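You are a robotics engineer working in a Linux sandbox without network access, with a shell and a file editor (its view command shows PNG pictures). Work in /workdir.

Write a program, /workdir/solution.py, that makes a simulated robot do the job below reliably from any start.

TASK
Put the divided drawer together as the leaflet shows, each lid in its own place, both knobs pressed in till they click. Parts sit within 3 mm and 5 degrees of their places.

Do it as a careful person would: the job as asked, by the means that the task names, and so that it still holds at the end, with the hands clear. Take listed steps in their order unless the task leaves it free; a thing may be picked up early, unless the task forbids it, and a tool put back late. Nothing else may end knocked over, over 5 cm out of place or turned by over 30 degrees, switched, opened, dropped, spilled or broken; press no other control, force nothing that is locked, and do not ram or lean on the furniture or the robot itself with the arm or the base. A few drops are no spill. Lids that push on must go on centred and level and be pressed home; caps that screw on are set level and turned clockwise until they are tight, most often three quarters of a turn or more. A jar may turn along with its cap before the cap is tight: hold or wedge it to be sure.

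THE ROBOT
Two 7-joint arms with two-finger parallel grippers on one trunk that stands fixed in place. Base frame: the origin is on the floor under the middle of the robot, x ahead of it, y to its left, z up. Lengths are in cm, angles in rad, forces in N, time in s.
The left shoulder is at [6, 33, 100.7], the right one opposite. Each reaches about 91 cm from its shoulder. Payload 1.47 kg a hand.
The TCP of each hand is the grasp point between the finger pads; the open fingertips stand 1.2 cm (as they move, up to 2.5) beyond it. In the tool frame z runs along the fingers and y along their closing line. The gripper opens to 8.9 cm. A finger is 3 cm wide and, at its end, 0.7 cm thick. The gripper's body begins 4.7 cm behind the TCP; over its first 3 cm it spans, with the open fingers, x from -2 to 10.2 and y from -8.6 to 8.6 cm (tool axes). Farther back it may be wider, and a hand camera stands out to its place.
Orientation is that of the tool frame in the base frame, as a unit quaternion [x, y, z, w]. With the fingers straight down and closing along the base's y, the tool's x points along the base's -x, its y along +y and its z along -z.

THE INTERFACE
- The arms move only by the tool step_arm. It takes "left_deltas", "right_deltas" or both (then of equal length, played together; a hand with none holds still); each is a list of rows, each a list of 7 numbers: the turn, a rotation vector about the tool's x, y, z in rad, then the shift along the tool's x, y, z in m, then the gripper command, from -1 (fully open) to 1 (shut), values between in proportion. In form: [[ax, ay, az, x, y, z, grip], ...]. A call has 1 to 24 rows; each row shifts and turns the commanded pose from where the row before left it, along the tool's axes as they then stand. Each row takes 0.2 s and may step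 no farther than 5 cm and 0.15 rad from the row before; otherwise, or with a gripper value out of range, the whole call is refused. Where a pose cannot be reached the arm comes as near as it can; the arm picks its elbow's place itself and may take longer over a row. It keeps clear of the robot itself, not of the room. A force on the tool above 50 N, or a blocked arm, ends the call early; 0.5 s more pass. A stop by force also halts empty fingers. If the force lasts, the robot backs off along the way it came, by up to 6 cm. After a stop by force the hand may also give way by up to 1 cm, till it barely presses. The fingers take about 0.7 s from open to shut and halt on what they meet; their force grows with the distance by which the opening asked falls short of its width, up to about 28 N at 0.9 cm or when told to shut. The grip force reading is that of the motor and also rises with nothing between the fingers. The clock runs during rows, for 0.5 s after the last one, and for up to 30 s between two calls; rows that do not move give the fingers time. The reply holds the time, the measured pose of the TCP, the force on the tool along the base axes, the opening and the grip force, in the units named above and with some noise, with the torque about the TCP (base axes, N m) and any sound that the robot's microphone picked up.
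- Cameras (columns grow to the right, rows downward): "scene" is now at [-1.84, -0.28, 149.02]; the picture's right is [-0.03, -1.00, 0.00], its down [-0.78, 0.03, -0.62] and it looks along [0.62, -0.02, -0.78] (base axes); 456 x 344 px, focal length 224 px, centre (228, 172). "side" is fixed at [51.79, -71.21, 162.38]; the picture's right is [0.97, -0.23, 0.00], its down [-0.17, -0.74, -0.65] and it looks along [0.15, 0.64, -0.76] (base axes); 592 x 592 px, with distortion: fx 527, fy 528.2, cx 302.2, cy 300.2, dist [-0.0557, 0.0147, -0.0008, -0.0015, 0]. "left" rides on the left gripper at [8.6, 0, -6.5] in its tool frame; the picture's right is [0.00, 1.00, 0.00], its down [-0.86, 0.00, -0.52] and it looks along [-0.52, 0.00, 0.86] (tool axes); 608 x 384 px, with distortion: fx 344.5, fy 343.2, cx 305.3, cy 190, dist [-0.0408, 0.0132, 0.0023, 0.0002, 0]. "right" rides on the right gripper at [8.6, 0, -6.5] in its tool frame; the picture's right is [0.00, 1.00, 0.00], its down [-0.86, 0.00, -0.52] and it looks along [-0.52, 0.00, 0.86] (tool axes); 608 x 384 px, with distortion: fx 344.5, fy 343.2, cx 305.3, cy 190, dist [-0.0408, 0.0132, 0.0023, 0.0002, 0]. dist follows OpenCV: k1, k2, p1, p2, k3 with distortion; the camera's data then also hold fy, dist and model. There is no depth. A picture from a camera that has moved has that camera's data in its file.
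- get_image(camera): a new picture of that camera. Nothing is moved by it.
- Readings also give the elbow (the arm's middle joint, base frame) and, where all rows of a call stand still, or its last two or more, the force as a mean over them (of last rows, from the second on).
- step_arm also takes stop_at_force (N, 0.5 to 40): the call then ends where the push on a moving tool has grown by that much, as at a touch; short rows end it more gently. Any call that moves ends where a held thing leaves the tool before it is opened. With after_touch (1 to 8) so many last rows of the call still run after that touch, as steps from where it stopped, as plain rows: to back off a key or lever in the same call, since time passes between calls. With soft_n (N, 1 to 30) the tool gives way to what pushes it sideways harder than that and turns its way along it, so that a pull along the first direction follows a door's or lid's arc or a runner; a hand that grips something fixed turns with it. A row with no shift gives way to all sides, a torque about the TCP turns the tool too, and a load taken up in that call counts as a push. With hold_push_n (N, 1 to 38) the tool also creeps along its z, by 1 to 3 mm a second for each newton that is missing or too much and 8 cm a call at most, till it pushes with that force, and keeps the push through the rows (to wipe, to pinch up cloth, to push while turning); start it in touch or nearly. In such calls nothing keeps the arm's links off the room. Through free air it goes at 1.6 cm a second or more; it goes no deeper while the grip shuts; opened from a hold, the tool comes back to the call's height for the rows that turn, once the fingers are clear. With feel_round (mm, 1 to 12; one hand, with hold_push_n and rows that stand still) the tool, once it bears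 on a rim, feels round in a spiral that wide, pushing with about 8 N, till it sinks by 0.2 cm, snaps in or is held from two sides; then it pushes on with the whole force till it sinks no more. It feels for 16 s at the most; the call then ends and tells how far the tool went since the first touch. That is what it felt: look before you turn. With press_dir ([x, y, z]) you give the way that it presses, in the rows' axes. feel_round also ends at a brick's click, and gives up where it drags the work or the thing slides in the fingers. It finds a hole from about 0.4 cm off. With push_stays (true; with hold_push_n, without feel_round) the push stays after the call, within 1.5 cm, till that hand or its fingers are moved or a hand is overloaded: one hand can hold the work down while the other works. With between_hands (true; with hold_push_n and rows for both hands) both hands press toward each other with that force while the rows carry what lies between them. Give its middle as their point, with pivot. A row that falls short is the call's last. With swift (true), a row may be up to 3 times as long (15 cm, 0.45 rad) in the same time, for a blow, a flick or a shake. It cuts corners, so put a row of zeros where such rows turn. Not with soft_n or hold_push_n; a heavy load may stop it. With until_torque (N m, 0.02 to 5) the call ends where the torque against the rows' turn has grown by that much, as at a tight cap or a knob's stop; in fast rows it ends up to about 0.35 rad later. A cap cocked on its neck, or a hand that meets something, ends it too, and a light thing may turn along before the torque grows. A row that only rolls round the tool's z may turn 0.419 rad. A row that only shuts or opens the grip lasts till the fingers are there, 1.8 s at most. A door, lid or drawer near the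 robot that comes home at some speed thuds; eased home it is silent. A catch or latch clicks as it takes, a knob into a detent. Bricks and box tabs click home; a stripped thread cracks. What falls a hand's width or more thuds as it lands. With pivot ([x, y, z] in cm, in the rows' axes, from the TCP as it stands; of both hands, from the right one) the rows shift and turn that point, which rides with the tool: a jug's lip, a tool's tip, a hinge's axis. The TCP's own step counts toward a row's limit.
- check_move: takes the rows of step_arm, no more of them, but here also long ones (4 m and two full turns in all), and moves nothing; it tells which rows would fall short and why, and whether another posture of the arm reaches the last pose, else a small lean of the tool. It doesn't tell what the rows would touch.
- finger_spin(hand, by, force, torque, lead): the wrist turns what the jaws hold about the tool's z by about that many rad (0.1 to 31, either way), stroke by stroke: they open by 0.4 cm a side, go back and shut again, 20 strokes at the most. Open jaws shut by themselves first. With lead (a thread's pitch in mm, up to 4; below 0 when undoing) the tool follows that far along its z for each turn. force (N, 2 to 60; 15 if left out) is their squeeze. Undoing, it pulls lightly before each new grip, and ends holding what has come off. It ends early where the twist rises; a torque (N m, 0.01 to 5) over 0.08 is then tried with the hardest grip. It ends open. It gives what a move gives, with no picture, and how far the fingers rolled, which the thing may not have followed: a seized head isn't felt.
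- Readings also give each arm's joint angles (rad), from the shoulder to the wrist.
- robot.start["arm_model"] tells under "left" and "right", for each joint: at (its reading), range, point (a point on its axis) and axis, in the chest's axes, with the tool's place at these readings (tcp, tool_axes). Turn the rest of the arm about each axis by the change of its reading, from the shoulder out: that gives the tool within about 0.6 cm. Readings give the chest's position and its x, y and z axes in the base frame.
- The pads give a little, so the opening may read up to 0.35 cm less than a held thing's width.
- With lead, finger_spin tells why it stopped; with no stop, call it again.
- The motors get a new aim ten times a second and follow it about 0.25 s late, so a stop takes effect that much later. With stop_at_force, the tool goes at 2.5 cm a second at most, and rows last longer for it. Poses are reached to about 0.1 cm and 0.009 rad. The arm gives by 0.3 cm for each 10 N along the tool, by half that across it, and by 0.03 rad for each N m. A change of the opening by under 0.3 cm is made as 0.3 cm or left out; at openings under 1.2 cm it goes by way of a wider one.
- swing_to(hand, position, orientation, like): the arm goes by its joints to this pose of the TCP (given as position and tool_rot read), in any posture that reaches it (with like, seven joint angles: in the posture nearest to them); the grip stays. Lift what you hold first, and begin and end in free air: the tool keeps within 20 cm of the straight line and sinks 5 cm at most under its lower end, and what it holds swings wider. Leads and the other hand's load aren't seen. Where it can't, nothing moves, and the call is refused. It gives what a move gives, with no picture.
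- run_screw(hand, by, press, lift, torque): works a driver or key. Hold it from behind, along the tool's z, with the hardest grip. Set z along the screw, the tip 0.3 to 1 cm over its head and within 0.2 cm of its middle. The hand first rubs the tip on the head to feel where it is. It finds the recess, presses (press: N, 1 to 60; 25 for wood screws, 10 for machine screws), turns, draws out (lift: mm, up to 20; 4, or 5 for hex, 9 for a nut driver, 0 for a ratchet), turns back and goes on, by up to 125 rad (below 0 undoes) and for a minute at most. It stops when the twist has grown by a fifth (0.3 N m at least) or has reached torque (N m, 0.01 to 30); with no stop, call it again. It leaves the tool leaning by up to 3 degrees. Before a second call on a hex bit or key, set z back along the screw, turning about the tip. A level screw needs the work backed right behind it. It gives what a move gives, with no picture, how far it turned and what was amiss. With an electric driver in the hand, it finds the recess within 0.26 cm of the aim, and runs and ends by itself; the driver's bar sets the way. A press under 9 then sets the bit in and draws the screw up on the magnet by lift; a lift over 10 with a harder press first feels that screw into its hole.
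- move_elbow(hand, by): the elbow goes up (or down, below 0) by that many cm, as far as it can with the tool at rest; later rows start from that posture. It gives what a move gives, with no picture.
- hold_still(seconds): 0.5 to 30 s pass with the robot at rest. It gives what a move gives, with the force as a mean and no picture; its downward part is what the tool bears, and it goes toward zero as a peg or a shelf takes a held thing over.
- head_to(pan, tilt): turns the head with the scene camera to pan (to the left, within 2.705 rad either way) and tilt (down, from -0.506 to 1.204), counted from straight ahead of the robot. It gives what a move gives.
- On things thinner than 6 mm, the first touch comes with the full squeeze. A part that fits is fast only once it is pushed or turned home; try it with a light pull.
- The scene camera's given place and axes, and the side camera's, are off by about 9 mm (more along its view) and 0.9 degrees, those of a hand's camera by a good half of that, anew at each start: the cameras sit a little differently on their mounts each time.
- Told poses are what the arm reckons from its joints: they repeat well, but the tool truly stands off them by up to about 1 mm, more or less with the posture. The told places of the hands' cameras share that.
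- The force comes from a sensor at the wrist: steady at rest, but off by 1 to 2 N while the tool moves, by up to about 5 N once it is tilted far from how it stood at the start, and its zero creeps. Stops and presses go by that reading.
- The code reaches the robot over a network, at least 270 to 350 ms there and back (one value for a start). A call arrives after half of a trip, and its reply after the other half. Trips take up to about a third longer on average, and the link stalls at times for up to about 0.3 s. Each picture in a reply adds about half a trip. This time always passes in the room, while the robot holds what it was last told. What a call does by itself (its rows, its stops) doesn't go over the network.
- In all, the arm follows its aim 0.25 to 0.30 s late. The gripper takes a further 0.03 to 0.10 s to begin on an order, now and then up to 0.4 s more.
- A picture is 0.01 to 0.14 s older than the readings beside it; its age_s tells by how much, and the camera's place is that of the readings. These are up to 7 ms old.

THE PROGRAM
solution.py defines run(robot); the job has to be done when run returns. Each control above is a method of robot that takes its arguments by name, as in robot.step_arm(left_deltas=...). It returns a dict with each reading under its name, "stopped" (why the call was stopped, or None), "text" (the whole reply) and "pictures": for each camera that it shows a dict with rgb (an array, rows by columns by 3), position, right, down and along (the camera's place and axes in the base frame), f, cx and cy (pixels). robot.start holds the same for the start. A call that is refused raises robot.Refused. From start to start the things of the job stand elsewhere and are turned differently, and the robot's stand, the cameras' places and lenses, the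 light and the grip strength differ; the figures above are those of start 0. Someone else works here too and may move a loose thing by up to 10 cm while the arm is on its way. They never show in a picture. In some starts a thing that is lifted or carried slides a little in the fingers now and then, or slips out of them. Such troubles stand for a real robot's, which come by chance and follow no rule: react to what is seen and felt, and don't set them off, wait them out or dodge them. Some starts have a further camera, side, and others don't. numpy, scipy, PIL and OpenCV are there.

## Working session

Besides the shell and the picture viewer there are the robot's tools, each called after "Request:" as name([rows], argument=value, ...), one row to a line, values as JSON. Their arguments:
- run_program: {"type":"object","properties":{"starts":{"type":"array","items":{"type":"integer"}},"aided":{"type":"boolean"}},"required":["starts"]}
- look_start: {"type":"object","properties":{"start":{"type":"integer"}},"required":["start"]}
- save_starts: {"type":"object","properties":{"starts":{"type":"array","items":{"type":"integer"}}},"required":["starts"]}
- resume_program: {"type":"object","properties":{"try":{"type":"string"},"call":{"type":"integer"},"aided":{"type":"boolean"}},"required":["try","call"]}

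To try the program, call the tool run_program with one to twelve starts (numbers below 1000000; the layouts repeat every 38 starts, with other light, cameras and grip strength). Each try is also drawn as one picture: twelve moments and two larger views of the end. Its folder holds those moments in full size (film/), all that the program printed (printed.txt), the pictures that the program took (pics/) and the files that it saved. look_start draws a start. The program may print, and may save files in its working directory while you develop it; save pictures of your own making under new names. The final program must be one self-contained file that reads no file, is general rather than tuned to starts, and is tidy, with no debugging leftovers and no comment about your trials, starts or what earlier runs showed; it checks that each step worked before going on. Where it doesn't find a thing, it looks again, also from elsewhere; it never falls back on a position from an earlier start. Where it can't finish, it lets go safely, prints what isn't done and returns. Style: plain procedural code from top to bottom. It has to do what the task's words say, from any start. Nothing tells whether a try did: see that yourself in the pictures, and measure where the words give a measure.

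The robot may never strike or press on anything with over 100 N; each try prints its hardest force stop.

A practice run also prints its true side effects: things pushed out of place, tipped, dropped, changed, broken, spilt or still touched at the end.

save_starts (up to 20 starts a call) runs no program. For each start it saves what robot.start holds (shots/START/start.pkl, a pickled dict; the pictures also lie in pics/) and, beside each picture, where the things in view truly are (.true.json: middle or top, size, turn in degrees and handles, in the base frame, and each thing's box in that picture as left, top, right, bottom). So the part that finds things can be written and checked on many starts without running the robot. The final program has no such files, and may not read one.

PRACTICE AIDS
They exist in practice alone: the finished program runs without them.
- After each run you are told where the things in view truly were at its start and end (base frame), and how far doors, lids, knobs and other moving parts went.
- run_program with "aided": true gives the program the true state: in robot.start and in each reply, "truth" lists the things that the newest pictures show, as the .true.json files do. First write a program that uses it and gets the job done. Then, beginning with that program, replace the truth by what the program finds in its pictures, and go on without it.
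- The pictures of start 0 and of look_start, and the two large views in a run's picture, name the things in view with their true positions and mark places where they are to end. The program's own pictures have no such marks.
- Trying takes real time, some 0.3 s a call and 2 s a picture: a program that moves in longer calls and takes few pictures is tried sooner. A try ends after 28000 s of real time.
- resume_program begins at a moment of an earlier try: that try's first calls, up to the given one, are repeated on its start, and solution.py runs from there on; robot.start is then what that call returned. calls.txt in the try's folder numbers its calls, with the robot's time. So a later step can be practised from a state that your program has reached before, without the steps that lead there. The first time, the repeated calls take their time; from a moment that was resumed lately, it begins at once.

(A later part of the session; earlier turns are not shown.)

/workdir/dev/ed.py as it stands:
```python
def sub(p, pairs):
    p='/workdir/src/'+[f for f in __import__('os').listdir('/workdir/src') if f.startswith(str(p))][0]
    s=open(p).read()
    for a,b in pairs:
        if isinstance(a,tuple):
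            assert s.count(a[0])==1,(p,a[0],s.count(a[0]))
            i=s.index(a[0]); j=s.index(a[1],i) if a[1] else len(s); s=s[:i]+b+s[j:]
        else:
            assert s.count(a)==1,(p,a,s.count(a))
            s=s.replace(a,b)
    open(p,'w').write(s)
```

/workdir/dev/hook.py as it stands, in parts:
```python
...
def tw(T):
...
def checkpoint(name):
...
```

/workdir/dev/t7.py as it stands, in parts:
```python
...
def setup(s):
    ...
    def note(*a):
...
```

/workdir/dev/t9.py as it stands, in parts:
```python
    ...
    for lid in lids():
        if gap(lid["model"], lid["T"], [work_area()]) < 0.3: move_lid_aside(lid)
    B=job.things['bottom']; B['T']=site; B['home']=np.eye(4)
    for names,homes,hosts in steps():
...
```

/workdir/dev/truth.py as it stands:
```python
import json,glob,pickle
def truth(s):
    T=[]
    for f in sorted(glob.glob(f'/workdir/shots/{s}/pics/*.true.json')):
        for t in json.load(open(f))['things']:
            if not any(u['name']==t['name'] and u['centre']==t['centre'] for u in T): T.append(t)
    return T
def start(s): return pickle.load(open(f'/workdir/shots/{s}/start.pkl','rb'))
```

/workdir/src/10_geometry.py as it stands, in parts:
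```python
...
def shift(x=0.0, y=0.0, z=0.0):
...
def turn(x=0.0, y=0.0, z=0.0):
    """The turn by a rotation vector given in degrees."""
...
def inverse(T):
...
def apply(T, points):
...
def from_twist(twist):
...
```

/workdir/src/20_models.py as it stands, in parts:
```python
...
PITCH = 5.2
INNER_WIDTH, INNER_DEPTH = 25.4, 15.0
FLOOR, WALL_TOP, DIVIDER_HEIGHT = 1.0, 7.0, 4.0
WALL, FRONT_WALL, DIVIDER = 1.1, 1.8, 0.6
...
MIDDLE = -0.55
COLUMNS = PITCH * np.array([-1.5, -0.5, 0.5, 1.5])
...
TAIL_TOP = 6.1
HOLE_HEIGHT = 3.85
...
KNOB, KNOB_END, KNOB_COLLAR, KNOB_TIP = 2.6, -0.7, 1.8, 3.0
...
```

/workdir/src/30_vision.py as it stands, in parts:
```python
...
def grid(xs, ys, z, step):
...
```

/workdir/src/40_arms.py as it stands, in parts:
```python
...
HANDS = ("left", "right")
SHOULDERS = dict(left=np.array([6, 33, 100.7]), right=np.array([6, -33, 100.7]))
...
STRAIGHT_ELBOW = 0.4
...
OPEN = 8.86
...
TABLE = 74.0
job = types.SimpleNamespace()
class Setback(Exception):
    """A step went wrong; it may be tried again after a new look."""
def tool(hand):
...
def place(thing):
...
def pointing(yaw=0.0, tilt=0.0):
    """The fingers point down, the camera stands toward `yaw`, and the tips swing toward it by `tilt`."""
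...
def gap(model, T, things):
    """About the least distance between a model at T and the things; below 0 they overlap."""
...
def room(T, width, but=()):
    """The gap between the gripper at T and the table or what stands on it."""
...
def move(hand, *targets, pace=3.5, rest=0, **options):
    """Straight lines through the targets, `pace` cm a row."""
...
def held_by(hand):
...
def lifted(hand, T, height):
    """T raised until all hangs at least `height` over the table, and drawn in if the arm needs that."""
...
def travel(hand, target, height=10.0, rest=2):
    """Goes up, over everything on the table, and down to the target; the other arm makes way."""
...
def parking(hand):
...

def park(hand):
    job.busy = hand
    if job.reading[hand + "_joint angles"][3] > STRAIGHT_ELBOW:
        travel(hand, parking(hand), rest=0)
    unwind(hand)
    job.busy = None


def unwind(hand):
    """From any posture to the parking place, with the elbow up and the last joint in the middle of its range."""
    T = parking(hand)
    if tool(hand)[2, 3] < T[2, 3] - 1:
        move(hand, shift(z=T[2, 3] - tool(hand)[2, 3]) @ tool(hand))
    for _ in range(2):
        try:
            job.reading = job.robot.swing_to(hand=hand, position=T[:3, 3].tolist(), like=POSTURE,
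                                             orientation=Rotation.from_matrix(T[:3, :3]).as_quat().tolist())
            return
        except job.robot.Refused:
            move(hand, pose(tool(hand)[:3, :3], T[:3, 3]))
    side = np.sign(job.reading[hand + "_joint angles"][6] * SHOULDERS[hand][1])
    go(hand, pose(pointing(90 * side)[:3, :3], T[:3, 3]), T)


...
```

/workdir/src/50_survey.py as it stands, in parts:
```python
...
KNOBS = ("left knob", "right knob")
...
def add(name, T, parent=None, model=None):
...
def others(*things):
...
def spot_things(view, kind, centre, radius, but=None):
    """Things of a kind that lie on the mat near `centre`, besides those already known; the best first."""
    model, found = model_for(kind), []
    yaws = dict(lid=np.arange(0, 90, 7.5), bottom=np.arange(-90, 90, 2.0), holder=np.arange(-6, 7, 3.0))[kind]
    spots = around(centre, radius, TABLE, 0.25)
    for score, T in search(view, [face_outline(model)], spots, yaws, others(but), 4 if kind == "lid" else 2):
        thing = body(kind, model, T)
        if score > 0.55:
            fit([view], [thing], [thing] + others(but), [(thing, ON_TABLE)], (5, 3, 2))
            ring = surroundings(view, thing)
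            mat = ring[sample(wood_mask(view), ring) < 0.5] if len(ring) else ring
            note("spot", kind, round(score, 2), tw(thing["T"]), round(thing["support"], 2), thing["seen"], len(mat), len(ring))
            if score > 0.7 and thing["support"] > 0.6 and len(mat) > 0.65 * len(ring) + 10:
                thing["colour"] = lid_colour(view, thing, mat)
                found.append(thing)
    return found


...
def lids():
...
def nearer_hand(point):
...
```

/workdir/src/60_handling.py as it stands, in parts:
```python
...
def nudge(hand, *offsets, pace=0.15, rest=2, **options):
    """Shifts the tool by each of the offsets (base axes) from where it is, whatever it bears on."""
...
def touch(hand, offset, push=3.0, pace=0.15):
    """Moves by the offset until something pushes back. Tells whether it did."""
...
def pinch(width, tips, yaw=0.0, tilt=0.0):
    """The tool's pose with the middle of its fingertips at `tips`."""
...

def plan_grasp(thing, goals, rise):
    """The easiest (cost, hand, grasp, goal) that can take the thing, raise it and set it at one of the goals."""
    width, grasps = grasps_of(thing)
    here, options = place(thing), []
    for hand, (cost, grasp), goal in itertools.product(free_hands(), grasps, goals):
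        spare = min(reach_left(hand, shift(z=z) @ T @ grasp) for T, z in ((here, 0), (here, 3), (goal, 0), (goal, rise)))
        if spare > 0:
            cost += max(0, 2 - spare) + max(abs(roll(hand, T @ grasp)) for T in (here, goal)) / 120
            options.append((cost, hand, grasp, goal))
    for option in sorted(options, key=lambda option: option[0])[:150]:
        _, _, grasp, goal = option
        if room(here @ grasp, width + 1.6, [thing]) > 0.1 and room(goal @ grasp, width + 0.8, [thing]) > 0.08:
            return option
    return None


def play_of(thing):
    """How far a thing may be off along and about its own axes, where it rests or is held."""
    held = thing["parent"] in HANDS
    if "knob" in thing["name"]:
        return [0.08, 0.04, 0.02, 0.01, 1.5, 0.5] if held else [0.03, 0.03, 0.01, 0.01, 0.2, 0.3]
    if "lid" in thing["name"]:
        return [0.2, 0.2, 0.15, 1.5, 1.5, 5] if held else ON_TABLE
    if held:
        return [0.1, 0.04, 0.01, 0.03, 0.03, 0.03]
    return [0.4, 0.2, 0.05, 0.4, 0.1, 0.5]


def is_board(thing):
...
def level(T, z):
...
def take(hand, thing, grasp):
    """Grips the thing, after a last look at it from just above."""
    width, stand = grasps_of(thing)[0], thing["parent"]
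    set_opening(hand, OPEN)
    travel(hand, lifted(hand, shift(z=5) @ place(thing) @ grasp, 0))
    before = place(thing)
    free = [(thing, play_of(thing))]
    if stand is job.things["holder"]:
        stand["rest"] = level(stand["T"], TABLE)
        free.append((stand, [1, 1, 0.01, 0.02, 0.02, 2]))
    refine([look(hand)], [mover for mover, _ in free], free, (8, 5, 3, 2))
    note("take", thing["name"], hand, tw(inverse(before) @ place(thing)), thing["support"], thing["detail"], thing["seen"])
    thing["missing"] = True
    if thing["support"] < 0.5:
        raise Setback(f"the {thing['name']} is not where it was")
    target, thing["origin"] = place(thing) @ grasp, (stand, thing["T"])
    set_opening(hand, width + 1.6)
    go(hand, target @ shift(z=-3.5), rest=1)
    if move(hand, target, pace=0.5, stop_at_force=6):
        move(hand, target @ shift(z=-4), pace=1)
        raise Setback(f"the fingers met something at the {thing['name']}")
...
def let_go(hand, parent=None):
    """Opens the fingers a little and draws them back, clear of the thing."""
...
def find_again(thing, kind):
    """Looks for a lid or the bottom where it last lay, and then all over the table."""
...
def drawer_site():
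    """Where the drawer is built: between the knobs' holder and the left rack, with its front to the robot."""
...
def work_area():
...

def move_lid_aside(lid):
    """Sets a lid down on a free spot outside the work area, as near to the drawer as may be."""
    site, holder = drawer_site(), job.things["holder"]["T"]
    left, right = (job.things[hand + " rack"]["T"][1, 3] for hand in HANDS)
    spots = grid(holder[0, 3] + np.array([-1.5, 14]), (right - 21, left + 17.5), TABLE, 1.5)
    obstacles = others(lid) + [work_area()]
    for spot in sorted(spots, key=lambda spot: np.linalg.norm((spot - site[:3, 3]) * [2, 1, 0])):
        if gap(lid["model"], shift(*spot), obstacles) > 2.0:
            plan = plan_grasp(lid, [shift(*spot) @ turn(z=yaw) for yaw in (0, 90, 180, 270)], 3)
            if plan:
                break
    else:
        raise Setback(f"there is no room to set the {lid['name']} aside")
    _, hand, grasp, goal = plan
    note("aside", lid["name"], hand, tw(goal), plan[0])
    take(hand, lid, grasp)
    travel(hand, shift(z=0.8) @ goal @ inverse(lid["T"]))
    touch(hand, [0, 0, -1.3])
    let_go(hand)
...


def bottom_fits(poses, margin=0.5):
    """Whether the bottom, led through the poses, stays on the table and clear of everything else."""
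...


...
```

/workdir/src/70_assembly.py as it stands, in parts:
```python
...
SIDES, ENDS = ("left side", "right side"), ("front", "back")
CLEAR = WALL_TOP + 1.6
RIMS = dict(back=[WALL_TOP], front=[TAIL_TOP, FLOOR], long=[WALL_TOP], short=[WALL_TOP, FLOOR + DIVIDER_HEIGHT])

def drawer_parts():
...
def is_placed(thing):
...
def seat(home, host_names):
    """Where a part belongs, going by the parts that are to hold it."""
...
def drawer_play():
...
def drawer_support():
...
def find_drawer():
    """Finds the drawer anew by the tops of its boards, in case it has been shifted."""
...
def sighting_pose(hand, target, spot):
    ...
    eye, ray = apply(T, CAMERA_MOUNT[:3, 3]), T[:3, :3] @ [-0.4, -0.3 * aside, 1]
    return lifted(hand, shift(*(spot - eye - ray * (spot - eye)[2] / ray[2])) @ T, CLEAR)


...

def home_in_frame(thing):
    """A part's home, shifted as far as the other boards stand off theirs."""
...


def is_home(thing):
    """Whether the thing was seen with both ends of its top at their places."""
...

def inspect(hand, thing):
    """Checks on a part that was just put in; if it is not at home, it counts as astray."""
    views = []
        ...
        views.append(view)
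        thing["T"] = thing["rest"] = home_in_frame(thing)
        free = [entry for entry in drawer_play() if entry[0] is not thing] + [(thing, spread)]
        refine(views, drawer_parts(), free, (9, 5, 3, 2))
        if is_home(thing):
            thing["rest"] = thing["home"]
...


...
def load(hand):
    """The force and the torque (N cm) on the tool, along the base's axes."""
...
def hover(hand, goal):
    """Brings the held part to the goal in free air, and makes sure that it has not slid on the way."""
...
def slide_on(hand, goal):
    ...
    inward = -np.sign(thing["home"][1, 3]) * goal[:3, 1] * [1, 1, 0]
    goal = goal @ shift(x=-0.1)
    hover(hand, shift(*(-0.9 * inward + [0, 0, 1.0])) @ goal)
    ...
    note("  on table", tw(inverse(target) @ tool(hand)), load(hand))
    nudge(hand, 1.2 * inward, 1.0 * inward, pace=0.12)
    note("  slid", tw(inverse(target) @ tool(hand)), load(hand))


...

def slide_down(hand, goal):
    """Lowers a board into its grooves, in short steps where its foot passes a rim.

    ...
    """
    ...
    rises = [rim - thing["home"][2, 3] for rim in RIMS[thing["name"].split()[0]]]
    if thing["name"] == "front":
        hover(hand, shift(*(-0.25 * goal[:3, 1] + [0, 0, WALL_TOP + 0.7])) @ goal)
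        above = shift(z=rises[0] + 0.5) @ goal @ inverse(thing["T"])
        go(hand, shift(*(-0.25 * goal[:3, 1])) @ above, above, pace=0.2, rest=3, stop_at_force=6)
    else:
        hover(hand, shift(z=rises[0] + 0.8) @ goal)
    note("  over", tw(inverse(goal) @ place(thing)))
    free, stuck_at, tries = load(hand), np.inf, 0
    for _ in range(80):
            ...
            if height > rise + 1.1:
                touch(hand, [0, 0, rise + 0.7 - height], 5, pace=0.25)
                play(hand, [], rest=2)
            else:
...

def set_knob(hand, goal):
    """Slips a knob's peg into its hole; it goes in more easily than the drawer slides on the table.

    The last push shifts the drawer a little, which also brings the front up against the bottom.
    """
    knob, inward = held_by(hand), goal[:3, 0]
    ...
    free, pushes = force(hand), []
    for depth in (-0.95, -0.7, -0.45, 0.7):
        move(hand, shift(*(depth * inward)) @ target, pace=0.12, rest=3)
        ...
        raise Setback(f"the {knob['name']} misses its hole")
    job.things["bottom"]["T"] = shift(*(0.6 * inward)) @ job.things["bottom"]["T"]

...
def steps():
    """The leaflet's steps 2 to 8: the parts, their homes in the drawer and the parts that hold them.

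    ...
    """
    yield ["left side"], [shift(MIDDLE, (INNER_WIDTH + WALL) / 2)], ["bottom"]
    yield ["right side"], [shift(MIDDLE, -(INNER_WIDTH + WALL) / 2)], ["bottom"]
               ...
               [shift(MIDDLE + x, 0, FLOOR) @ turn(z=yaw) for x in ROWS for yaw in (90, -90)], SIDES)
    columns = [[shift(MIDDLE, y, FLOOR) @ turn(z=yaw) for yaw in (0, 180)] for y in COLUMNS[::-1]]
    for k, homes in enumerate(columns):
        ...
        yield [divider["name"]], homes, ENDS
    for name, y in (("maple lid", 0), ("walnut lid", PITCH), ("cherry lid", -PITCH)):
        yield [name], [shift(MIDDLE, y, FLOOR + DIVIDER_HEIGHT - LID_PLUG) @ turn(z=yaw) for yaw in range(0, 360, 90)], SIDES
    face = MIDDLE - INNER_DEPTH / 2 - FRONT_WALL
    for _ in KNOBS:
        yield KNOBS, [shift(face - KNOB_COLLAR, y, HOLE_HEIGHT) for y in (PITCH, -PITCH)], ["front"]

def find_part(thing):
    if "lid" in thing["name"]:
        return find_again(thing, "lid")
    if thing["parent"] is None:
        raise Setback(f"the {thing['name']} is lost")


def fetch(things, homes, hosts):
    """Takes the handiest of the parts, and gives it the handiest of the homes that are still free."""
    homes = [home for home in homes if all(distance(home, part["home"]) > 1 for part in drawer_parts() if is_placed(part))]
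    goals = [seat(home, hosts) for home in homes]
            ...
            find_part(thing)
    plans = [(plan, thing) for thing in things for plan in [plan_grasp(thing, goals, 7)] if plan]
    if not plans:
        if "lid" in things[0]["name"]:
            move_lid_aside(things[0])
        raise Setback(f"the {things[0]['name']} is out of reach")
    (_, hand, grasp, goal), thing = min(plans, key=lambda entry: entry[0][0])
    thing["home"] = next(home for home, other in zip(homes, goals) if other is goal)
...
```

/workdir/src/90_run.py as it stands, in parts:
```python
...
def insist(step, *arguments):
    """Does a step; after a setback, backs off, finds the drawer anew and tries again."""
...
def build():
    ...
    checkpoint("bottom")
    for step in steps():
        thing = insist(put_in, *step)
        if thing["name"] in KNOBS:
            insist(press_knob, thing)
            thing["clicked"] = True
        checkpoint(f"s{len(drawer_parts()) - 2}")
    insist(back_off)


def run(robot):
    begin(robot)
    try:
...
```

```bash
cd /workdir && cat > /tmp/e.py <<'E'
exec(open('/workdir/dev/ed.py').read())
sub(40,[('''def park(hand):
    job.busy = hand
    if job.reading[hand + "_joint angles"][3] > STRAIGHT_ELBOW:
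        travel(hand, parking(hand), rest=0)
    unwind(hand)
    job.busy = None
''','''def park(hand):
    """Takes the arm out of the other one's way. A held part is kept over the table."""
    job.busy, bent = hand, job.reading[hand + "_joint angles"][3] > STRAIGHT_ELBOW
    if held_by(hand) and bent:
        x, y, _ = job.things[hand + " rack"]["T"][:3, 3]
        travel(hand, lifted(hand, shift(x - 9, y + SHOULDERS[hand][1] / 4, TABLE) @ pointing(), 10), rest=0)
    else:
        if bent:
            travel(hand, parking(hand), rest=0)
        unwind(hand)
    job.busy = None
''')])
sub(50,[('''            if score > 0.7 and thing["support"] > 0.6 and len(mat) > 0.65 * len(ring) + 10:''',
'''            bare = 0.2 if kind != "lid" and thing["support"] > 0.8 else 0.65
            if score > 0.7 and thing["support"] > 0.6 and len(mat) > bare * len(ring) + 10:''')])
sub(60,[('''def plan_grasp(thing, goals, rise):
    """The easiest (cost, hand, grasp, goal) that can take the thing, raise it and set it at one of the goals."""''',
'''def plan_grasp(thing, goals, rise, margin=0.0):
    """The easiest (cost, hand, grasp, goal) that can take the thing, raise it and set it at one of the goals."""'''),
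('''        if spare > 0:
            cost += max(0, 2 - spare)''','''        if spare > margin:
            cost += max(0, 2 - spare)'''),
('''        if room(here @ grasp, width + 1.6, [thing]) > 0.1 and''','''        if room(here @ grasp, width + 1.6, [thing]) > 0.1 + margin / 2 * is_board(thing) and'''),
('''    return [0.4, 0.2, 0.05, 0.4, 0.1, 0.5]
''','''    return [0.4, 0.2, 0.05, 0.4, 0.1, 0.5] if thing["parent"] else [0.5, 0.5, 0.02, 0.1, 0.05, 2]
'''),
('''        free.append((stand, [1, 1, 0.01, 0.02, 0.02, 2]))
''','''        free.append((stand, [1, 1, 0.01, 0.02, 0.02, 2]))
    elif stand is job.things["bottom"]:
        free += [entry for entry in drawer_play() if entry[0] is not thing]
'''),
(('def move_lid_aside(lid):','def bottom_fits'),'''def free_spots(thing):
    """Poses on the table, outside the work area, where the thing could be set down; those near the drawer first."""
    site, holder, model = drawer_site(), job.things["holder"]["T"], thing["model"]
    left, right = (job.things[hand + " rack"]["T"][1, 3] for hand in HANDS)
    spots = grid(holder[0, 3] + np.array([-1.5, 18]), (right - 21, left + 17.5), TABLE, 1.5)
    obstacles = others(thing) + [work_area()]
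    for spot in sorted(spots, key=lambda spot: np.linalg.norm((spot - site[:3, 3]) * [2, 1, 0])):
        for yaw in (0, 90) if is_board(thing) else (0,):
            T = shift(*spot) @ turn(z=yaw)
            corners = apply(T, model["corners"])
            if (corners[:, 0].min() > holder[0, 3] - 7 and right - 24 < corners[:, 1].min() and corners[:, 1].max() < left + 20.5
                    and gap(model, T, obstacles) > 2.0):
                yield [T @ turn(z=angle) for angle in range(0, 360, 180 if is_board(thing) else 90)]


def can_go_on(thing, spot, goals):
    """Whether a hand could take the thing from the spot to one of the goals."""
    return not goals or plan_grasp(dict(thing, T=spot, parent=None), goals, 7, 0.7)


def set_down(hand, spot):
    thing = held_by(hand)
    travel(hand, shift(z=1.2) @ spot @ inverse(thing["T"]))
    touch(hand, [0, 0, -1.8], 4)
    thing["T"] = inverse(tool(hand)) @ level(place(thing), TABLE)
    let_go(hand)


def set_aside(thing, goals=()):
    """Moves a part to a free spot: out of the way, or to where the other hand can take it on to the goals."""
    for spots in free_spots(thing):
        plan = plan_grasp(thing, spots, 3)
        if plan and can_go_on(thing, plan[3], goals):
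            _, hand, grasp, spot = plan
            note("aside", thing["name"], hand, tw(spot), plan[0])
            take(hand, thing, grasp)
            set_down(hand, spot)
            return find_part(thing)
    raise Setback(f"there is no spot to set the {thing['name']} down")


'''),
('''            move_lid_aside(lid)
    for _ in range(24):''','''            set_aside(lid)
    for _ in range(36):'''),
])
sub(70,[('''short=[WALL_TOP, FLOOR + DIVIDER_HEIGHT])''','''short=[WALL_TOP, FLOOR + DIVIDER_HEIGHT, FLOOR + DIVIDER_HEIGHT / 2])'''),
('RIMS = dict(back=[WALL_TOP], front=[TAIL_TOP, FLOOR], long=[WALL_TOP], ','RIMS = dict(back=[], front=[TAIL_TOP, FLOOR], long=[WALL_TOP],\n            '),
('''    return lifted(hand, shift(*(spot - eye - ray * (spot - eye)[2] / ray[2])) @ T, CLEAR)
''','''    T = shift(*(spot - eye - ray * (spot - eye)[2] / ray[2])) @ T
    T[0, 3] = max(T[0, 3], min(target[0, 3], job.things["holder"]["T"][0, 3] - 2))
    return lifted(hand, T, CLEAR)
'''),
(('def home_in_frame(thing):','def inspect('),'''def is_home(thing, hosts):
    """Whether each end of the thing's top was seen at its place, going by the nearest part that holds it."""
    low, high = thing["model"]["low"], thing["model"]["high"]
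    allowed = [0.9 if "knob" in thing["name"] else 0.3 if thing["name"] == "back" else 0.5, 0.45, 0.3]
    offsets = []
    for end in np.array([[low[0], 0, high[2]], [high[0], 0, high[2]]]):
        host = min(hosts, key=lambda name: np.linalg.norm(job.things[name]["home"][:3, 3] - apply(thing["home"], end)))
        offsets.append(apply(inverse(seat(thing["home"], [host])) @ place(thing), end) - end)
    note("  inspect", thing["name"], np.round(offsets[0], 2), np.round(offsets[1], 2), thing["support"], thing["seen"], drawer_support(), tw(job.things["bottom"]["T"])[[0, 1, 5]])
    return thing["support"] > 0.55 and (np.abs(offsets) < allowed).all()


'''),
('def inspect(hand, thing):','def inspect(hand, thing, hosts):'),
('''        thing["T"] = thing["rest"] = home_in_frame(thing)
''','''        thing["T"] = thing["rest"] = inverse(place(thing["parent"])) @ seat(thing["home"], hosts)
'''),
('if is_home(thing):','if is_home(thing, hosts):'),
('    inspect(hand, thing)\n','    inspect(hand, thing, hosts)\n'),
('goal = goal @ shift(x=-0.1)','goal = goal @ shift(x=-0.12)'),
('nudge(hand, 1.2 * inward, 1.0 * inward, pace=0.12)','nudge(hand, 1.2 * inward, 0.93 * inward, pace=0.12)'),
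('''def slide_down(hand, goal):''','''def start_tail(hand, goal, side, free):
    """Starts one of the back's tails in its slot.

    The loose side would follow any rubbing along the back, so a tail that catches is lifted and aimed anew.
    """
    thing, end = held_by(hand), np.sign(side["home"][1, 3])
    shoulder = np.array([end * INNER_WIDTH / 2, 0, 0])
    mouth = apply(seat(thing["home"], [side["name"]]), shoulder + [0, 0, WALL_TOP - FLOOR])
    along, across = -end * goal[:3, 0], goal[:3, 1]

    def caught():
        push = load(hand) - free
        note("  tail", side["name"], apply(inverse(goal), apply(place(thing), shoulder)) - apply(inverse(goal), mouth), push)
        return -end * push[3:] @ across > 13

    for play_, aside in ((0.1, 0), (0.24, 0), (0, 0), (0.1, 0.15), (0.1, -0.15), (0.36, 0), (-0.12, 0), (0.24, 0.15), (0.24, -0.15)):
        for height in [0.35] + list(np.arange(0.12, -0.55, -0.13)):
            aim = mouth + play_ * along + aside * across + [0, 0, height]
            nudge(hand, aim - apply(place(thing), shoulder), rest=3)
            if height < 0.3 and caught():
                nudge(hand, 0.22 * across, -0.22 * across, [0, 0, 0], pace=0.11, rest=3)
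                if caught():
                    break
        else:
            return
        nudge(hand, [0, 0, 0.3], rest=0)
    raise Setback(f"the back does not go into the {side['name']}")


def start_back(hand, goal):
    """Slants the back a little, so that its tails enter one after the other. Returns the load in free air."""
    sides = sorted((job.things[name] for name in SIDES), key=lambda side: -abs(apply(side["T"], [INNER_DEPTH / 2, 0, 0])[1]))
    slant = 2.2 * np.sign(sides[0]["home"][1, 3])
    hover(hand, goal @ shift(z=WALL_TOP - FLOOR + 1.3) @ turn(y=slant))
    free = load(hand)
    for side in sides:
        start_tail(hand, goal, side, free)
    here = inverse(goal) @ place(held_by(hand))
    move(hand, goal @ shift(here[0, 3] / 2, 0, here[2, 3]) @ inverse(held_by(hand)["T"]), pace=0.1, rest=3)
    return free


def slide_down(hand, goal):'''),
('''    if thing["name"] == "front":
        hover''','''    if thing["name"] == "back":
        free = start_back(hand, goal)
    elif thing["name"] == "front":
        hover'''),
('''above, above, pace=0.2, rest=3, stop_at_force=6)
''','''above, above, pace=0.2, rest=3, stop_at_force=6)
        free = load(hand)
'''),
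('''        hover(hand, shift(z=rises[0] + 0.8) @ goal)
''','''        hover(hand, shift(z=rises[0] + 0.8) @ goal)
        free = load(hand)
'''),
('free, stuck_at, tries = load(hand), np.inf, 0','stuck_at, tries = np.inf, 0'),
('''                touch(hand, [0, 0, rise + 0.7 - height], 5, pace=0.25)
''','''                if touch(hand, [0, 0, rise + 0.7 - height], 5, pace=0.25):
                    rises.append(place(thing)[2, 3] - goal[2, 3])
'''),
('''def set_knob(hand, goal):
    """Slips a knob's peg into its hole; it goes in more easily than the drawer slides on the table.

    The last push shifts the drawer a little, which also brings the front up against the bottom.
    """''','''def push_drawer_back():
    """Pushes the drawer by its front until the fingers have room at the knobs' holder.

    That also brings the front up against the bottom.
    """
    bottom, front = job.things["bottom"], job.things["front"]
    way = job.things["holder"]["T"][0, 3] + 1.0 - place(front)[0, 3]
    if way > 1.0:
        start = pinch(OPEN, apply(place(front), [0, -FRONT_WALL / 2 - 2.8, 2.5]), 0, 12)
        hand = nearer_hand(start[:3, 3])
        travel(hand, start, rest=0)
        nudge(hand, [way + 1.3, 0, 0], pace=0.4, stop_at_force=12)
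        bottom["T"] = shift(x=tool(hand)[0, 3] - start[0, 3] - 1.3) @ bottom["T"]
        nudge(hand, [-1.5, 0, 0], pace=0.8, rest=0)
        find_drawer()
        if job.things["holder"]["T"][0, 3] - place(front)[0, 3] > 0.5:
            raise Setback("the drawer does not slide back")


def set_knob(hand, goal):
    """Slips a knob's peg into its hole; it goes in more easily than the drawer slides on the table."""'''),
('for depth in (-0.95, -0.7, -0.45, 0.7):','for depth in (-0.95, -0.7, -0.45, 0.4):'),
('shift(*(0.6 * inward))','shift(*(0.3 * inward))'),
(('''    """The leaflet's steps 2 to 8''','''    yield ["left side"]'''),'''    """The leaflet's steps 2 to 7: the parts, their homes in the drawer and the parts that hold them."""
'''),
(('''    columns = [[shift''','''    for name, y in (("maple'''),'''    for k, y in enumerate(COLUMNS[::-1]):
        yield [f"short divider {k + 1}"], [shift(MIDDLE, y, FLOOR) @ turn(z=yaw) for yaw in (0, 180)], ENDS
'''),
(('''    face = MIDDLE - INNER_DEPTH / 2 - FRONT_WALL
    for _ in KNOBS''','def fetch('),'''

def find_part(thing):
    if "lid" in thing["name"]:
        return find_again(thing, "lid")
    if thing.get("missing") and thing["parent"] is None:
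        raise Setback(f"the {thing['name']} is lost")


'''),
('''    plans = [(plan, thing) for thing in things for plan in [plan_grasp(thing, goals, 7)] if plan]
    if not plans:
        if "lid" in things[0]["name"]:
            move_lid_aside(things[0])
        raise Setback(f"the {things[0]['name']} is out of reach")
''','''    for _ in range(2):
        plans = [(plan, thing) for thing in things for plan in [plan_grasp(thing, goals, 7)] if plan]
        if plans or "knob" in things[0]["name"]:
            break
        set_aside(things[0], goals)
    if not plans:
        raise Setback(f"the {things[0]['name']} is out of reach")
'''),
])
sub(90,[(('''    for step in steps():''','    insist(back_off)'),'''    for step in steps():
        insist(put_in, *step)
        checkpoint(f"s{len(drawer_parts()) - 2}")
    insist(push_drawer_back)
    face = MIDDLE - INNER_DEPTH / 2 - FRONT_WALL
    for _ in KNOBS:
        knob = insist(put_in, KNOBS, [shift(face - KNOB_COLLAR, y, HOLE_HEIGHT) for y in (PITCH, -PITCH)], ["front"])
        insist(press_knob, knob)
        knob["clicked"] = True
        checkpoint(f"s{len(drawer_parts()) - 2}")
''')])
E
python3 /tmp/e.py; cat dev/t7.py dev/t9.py
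```

```text
# offline: simulate the bottom planner on all layouts with true poses
exec(open('/workdir/dev/off.py').read())
sys.path.insert(0,'/workdir/dev')
from truth import *
LEAF=pickle.load(open('/workdir/dev/leaf.pkl','rb'))
def setup(s):
    T=truth(s); fr=[t for t in T if 'front' in t['name']][0]['centre']; tx,ty=fr[0]-47,fr[1]-47
    job.things={}; set_hands({h:parking(h) for h in HANDS}); job.busy=None
    for h,c in (('left',(47,38)),('right',(50,-25.5))):
        half,slots=RACKS[h]; r=add(h+' rack',shift(c[0]+tx,c[1]+ty,74),model=rack_model([(y,thickness(model_for(k))) for k,y,_ in slots],half))
        for name,y,yaw in slots: add(name,shift(0,y,RACK_FLOOR)@turn(z=yaw),r)
    add('holder',shift(34+tx,-10.5+ty,74)); add('leaflet',shift(-1.5,0,2.3)@LEAF[s])
    for t in T:
        if 'lid' in t['name']: add(t['name'],shift(*t['centre'][:2],74)@turn(z=t['yaw']))
        if 'bottom' in t['name']: add('bottom',shift(*t['centre'][:2],74)@turn(z=wrap(t['yaw']-90,180)))
if __name__=='__main__':
  for s in map(int,sys.argv[1:]) if sys.argv[1:] else range(38):
    setup(s); site=drawer_site(); out=[]; t0=time.time()
    take=lambda *a:None; travel=lambda *a,**k:None; touch=lambda *a,**k:True; let_go=lambda *a:None; find_again=lambda *a:None
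    def note(*a):
        if a[0]=='aside': job.things[a[1]]['T']=from_twist(np.r_[a[3][:3],np.radians(a[3][3:])]); out.append(f"{a[1][:3]}:{a[2][0]}({a[3][0]-site[0,3]+38.5:.0f},{a[3][1]-site[1,3]+10.8:.0f})c{a[4]:.1f}")
        if a[0]=='stroke': out.append(f"{a[1][0]}{a[2][0]}({a[3][0]:.0f},{a[3][1]:.0f},{a[3][5]:.0f})")
    def drag_bottom(h,*a): job.busy=h
    def push_bottom(h,*a): job.busy=h
    try: lay_bottom()
    except Setback as e: out.append('FAIL '+str(e))
    print(s,f'{time.time()-t0:.0f}s',' '.join(out))
# offline: does every step have a plan in every layout?
exec(open('/workdir/dev/t7.py').read().split("if __name__")[0])
for s in map(int,sys.argv[1:]) if sys.argv[1:] else range(38):
    setup(s); site=drawer_site(); out=[]; t0=time.time()
    for name, y in zip(KNOBS, (2.6, -2.6)): add(name, shift(-1.94, y, 2.74) @ turn(y=-6), job.things["holder"])
    take=lambda *a:None; travel=lambda *a,**k:None; touch=lambda *a,**k:True; let_go=lambda *a:None; find_again=lambda *a:None; park=lambda *a:None
    def note(*a):
        if a[0]=='aside': job.things[a[1]]['T']=from_twist(np.r_[a[3][:3],np.radians(a[3][3:])]); out.append(f"ASIDE{a[1][:3]}:{a[2][0]}c{a[4]:.1f}")
        if a[0]=='PUT': out.append(f"{a[1][:1]}{a[1].split()[-1][:1]}:{a[2][0]}{a[3]:.1f}"+(f"[t{np.degrees(np.arccos(-from_twist(np.r_[a[4][:3],np.radians(a[4][3:])])[2,2])):.0f}]" if "short" in a[1] else ""))
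    for lid in lids():
        if gap(lid["model"], lid["T"], [work_area()]) < 0.3: move_lid_aside(lid)
    B=job.things['bottom']; B['T']=site; B['home']=np.eye(4)
    for names,homes,hosts in steps():
        for k in range(2):
            try:
                t=fetch([job.things[n] for n in names if not is_placed(job.things[n])],homes,hosts); t['astray']=False; t['T'],t['parent']=t['home'],B; break
            except Setback as e: out.append('FAIL '+str(e))
    print(s,f'{time.time()-t0:.0f}s',' '.join(out),flush=True)
```

```bash
cd /workdir && cat > dev/t9.py <<'E'
# offline: does every step have a plan in every layout?
exec(open('/workdir/dev/t7.py').read().split("if __name__")[0])
for s in map(int,sys.argv[1:]) if sys.argv[1:] else range(38):
    setup(s); site=drawer_site(); out=[]; t0=time.time()
    for name, y in zip(KNOBS, (2.6, -2.6)): add(name, shift(-1.94, y, 2.74) @ turn(y=-6), job.things["holder"])
    take=lambda *a:None; travel=lambda *a,**k:None; touch=lambda *a,**k:True; set_down=lambda *a:None; find_again=lambda *a:None; park=lambda *a:None
    def note(*a):
        if a[0]=='aside':
            t=job.things[a[1]]; t['T']=from_twist(np.r_[a[3][:3],np.radians(a[3][3:])]); t['parent']=None
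            if 'lid' not in a[1] or 'home' in job.things['bottom']: out.append(f"ASIDE{a[1][:3]}:{a[2][0]}({a[3][0]-site[0,3]+38.5:.0f},{a[3][1]-site[1,3]+10.8:.0f},{a[3][5]:.0f})c{a[4]:.1f}")
        if a[0]=='PUT': out.append(f"{a[1][:1]}{a[1].split()[-1][:1]}:{a[2][0]}{a[3]:.0f}")
    for lid in lids():
        if gap(lid["model"], lid["T"], [work_area()]) < 0.3: set_aside(lid)
    B=job.things['bottom']; B['T']=site; B['home']=np.eye(4)
    def do(names,homes,hosts):
        try:
            t=fetch([job.things[n] for n in names if not is_placed(job.things[n])],homes,hosts); t['astray']=False; t['T'],t['parent']=t['home'],B
        except Setback as e: out.append('FAIL '+str(e))
    for step in steps(): do(*step)
    B['T']=shift(x=5.5)@B['T']@turn(z=2); face = MIDDLE - INNER_DEPTH / 2 - FRONT_WALL
    for _ in KNOBS: do(KNOBS, [shift(face - KNOB_COLLAR, y, HOLE_HEIGHT) for y in (PITCH, -PITCH)], ["front"])
    print(s,f'{time.time()-t0:.0f}s',' '.join(out),flush=True)
E
(python3 dev/t9.py $(seq 0 2 37) > /tmp/a.txt 2>&1 &  python3 dev/t9.py $(seq 1 2 37) > /tmp/b.txt 2>&1; wait); cat /tmp/a.txt /tmp/b.txt | sed 's/^\([0-9]* [0-9]*s\).*l2:.. /\1 /' | cut -c1-210
```

```text
0 2s s1:r4 s2:r3 s3:r1 s4:r0 ml:r2 wl:r4 cl:r8 lk:r1 rk:r1
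2 2s s1:r1 s2:r0 s3:r0 s4:r0 ml:r0 wl:r0 cl:r0 lk:r1 rk:r1
4 2s s1:r3 s2:r1 s3:r0 s4:r0 ml:r0 wl:r2 cl:r0 lk:r1 rk:r1
6 2s s1:r3 s2:r1 s3:r0 s4:r0 ml:r0 wl:r2 cl:r0 lk:r1 rk:r1
8 3s s1:r0 s2:r0 s3:r0 s4:r0 ml:r0 wl:r0 cl:r0 lk:r1 rk:r1
10 2s s1:r0 s2:r0 s3:r0 s4:r0 ml:r0 wl:r0 cl:r0 lk:r1 rk:r1
12 2s s1:l0 s2:r0 s3:r0 s4:r0 ml:r0 wl:l0 cl:r0 lk:r1 rk:r2
14 2s s1:r1 s2:r0 s3:r0 s4:r0 ml:r0 wl:r0 cl:r0 lk:r1 rk:r1
16 6s ASIDEsho:l(37,36,90)c6.1 s1:l1 ASIDEsho:r(48,-9,0)c2.1 s2:l3 s3:r4 s4:r3 ml:r5 wl:r6 cl:l2 lk:l1 rk:l1
18 2s s1:r0 s2:r0 s3:r0 s4:r0 ml:r0 wl:r0 cl:r0 lk:r1 rk:r1
20 3s s1:l0 s2:r0 s3:r0 s4:r0 ml:r0 wl:r0 cl:r0 lk:r1 rk:r2
22 4s s1:r3 s2:r1 s3:r0 s4:r0 ml:r0 wl:r2 cl:l0 lk:r1 rk:r1
24 3s s1:r0 s2:r0 s3:r0 s4:r0 ml:r0 wl:r0 cl:l0 lk:r1 rk:r1
26 2s s1:l3 s2:r3 s3:r0 s4:r0 ml:r2 wl:r3 cl:l0 lk:l1 rk:l1
28 2s s1:r0 s2:r0 s3:r0 s4:r0 ml:r0 wl:r0 cl:r0 lk:r1 rk:r1
30 3s s1:r0 s2:r0 s3:r0 s4:r0 ml:l0 wl:r0 cl:r1 lk:r1 rk:r1
32 2s s1:r3 s2:r1 s3:r0 s4:r0 ml:r1 wl:r2 cl:r0 lk:r1 rk:r1
34 2s s1:l4 s2:r5 s3:r3 s4:r0 ml:r3 wl:r5 cl:l0 lk:l1 rk:l1
36 4s ASIDEsho:r(42,-15,90)c1.6 s1:l4 s2:r4 s3:r3 s4:r1 ml:r4 wl:l3 cl:r2 lk:l1 rk:r1
1 2s s1:r0 s2:r0 s3:r0 s4:r0 ml:r0 wl:r0 cl:r0 lk:r1 rk:r1
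3 3s s1:l4 s2:r5 s3:r3 s4:r0 ml:r3 wl:r5 cl:l0 lk:l1 rk:l1
5 3s ASIDEsho:r(42,-15,90)c1.6 s1:l4 s2:r4 s3:r3 s4:r1 ml:r3 wl:l3 cl:l2 lk:l1 rk:r1
7 61s s1:r0 s2:r0 s3:r0 s4:r0 ml:r0 wl:r0 FAIL there is no spot to set the cherry lid down lk:r1 rk:r1
9 2s s1:r0 s2:r0 s3:r0 s4:r0 ml:r0 wl:r0 cl:r0 lk:r1 rk:r1
11 3s s1:r0 s2:r0 s3:r0 s4:r0 ml:r0 wl:r0 cl:r0 lk:r1 rk:r1
13 3s s1:r3 s2:r1 s3:r0 s4:r0 ml:r0 wl:r2 cl:r0 lk:r1 rk:r1
15 4s s1:r0 s2:r0 s3:r0 s4:r0 ml:r0 wl:r0 cl:r0 lk:r1 rk:r1
17 2s s1:l0 s2:r1 s3:r0 s4:r0 ml:r0 wl:l0 cl:r0 lk:l1 rk:l1
19 3s s1:r3 s2:r1 s3:r0 s4:r0 ml:r1 wl:r2 cl:r0 lk:r1 rk:r1
21 2s s1:r1 s2:r0 s3:r0 s4:r0 ml:r0 wl:r0 cl:r0 lk:r1 rk:r1
23 2s s1:r0 s2:r0 s3:r0 s4:r0 ml:r0 wl:r0 cl:r0 lk:r1 rk:r1
25 2s s1:r0 s2:r0 s3:r0 s4:r0 ml:r0 wl:r0 cl:r0 lk:r1 rk:r1
27 3s s1:r0 s2:r0 s3:r0 s4:r0 ml:r0 wl:r0 cl:r0 lk:r1 rk:r1
29 2s s1:r3 s2:r1 s3:r0 s4:r0 ml:r2 wl:r2 cl:r0 lk:r1 rk:r1
31 2s s1:r1 s2:r0 s3:r0 s4:r0 ml:r0 wl:r0 cl:r0 lk:r1 rk:r1
33 3s s1:l4 s2:r5 s3:r3 s4:r0 ml:r3 wl:l1 cl:l0 lk:l1 rk:l1
35 2s s1:r0 s2:r0 s3:r0 s4:r0 ml:r0 wl:r0 cl:r0 lk:r1 rk:r1
37 2s s1:r0 s2:r0 s3:r0 s4:r0 ml:r0 wl:r0 cl:r0 lk:r1 rk:r1
```

```bash
cd /workdir; ls; ls dev src; wc -l src/*.py; cat dev/build.sh dev/r0.py dev/l.sh
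```

```text
dev
pics
runs
shots
solution.py
src
start0
v
dev:
base.py
build.sh
cam.py
ed.py
hook.py
kin.py
l.sh
leaf.pkl
mont.py
mount20.pkl
off.py
pk.py
plan.py
r0.py
r1.py
r2.py
r3.py
r4.py
r5.py
r6.py
r7.py
rect.py
t1.py
t10.py
t11.py
t12.py
t13.py
t2.py
t3.py
t4.py
t5.py
t6.py
t7.py
t8.py
t9.py
truth.py
vis.py
x1.py
x2.py
x3.py
x4.py

src:
10_geometry.py
20_models.py
30_vision.py
40_arms.py
50_survey.py
60_handling.py
70_assembly.py
90_run.py
  139 src/10_geometry.py
  160 src/20_models.py
  303 src/30_vision.py
  269 src/40_arms.py
  211 src/50_survey.py
  358 src/60_handling.py
  406 src/70_assembly.py
  105 src/90_run.py
 1951 total
#!/bin/bash
# dev/build.sh tail.py  -> solution.py with dev hooks
cd /workdir; cat src/*.py dev/hook.py "$@" > solution.py; python3 -c "import ast;ast.parse(open('solution.py').read())"

#!/bin/bash
# dev/l.sh RUN [from-pattern]
f=$(ls -d /workdir/runs/$1* | head -1)/log.txt
sed -n "/${2:-.}/,\$p" $f | grep -v "spot\|cal \|as much as was asked" | sed 's/  */ /g; s/\[ /[/g' | cut -c1-170
```

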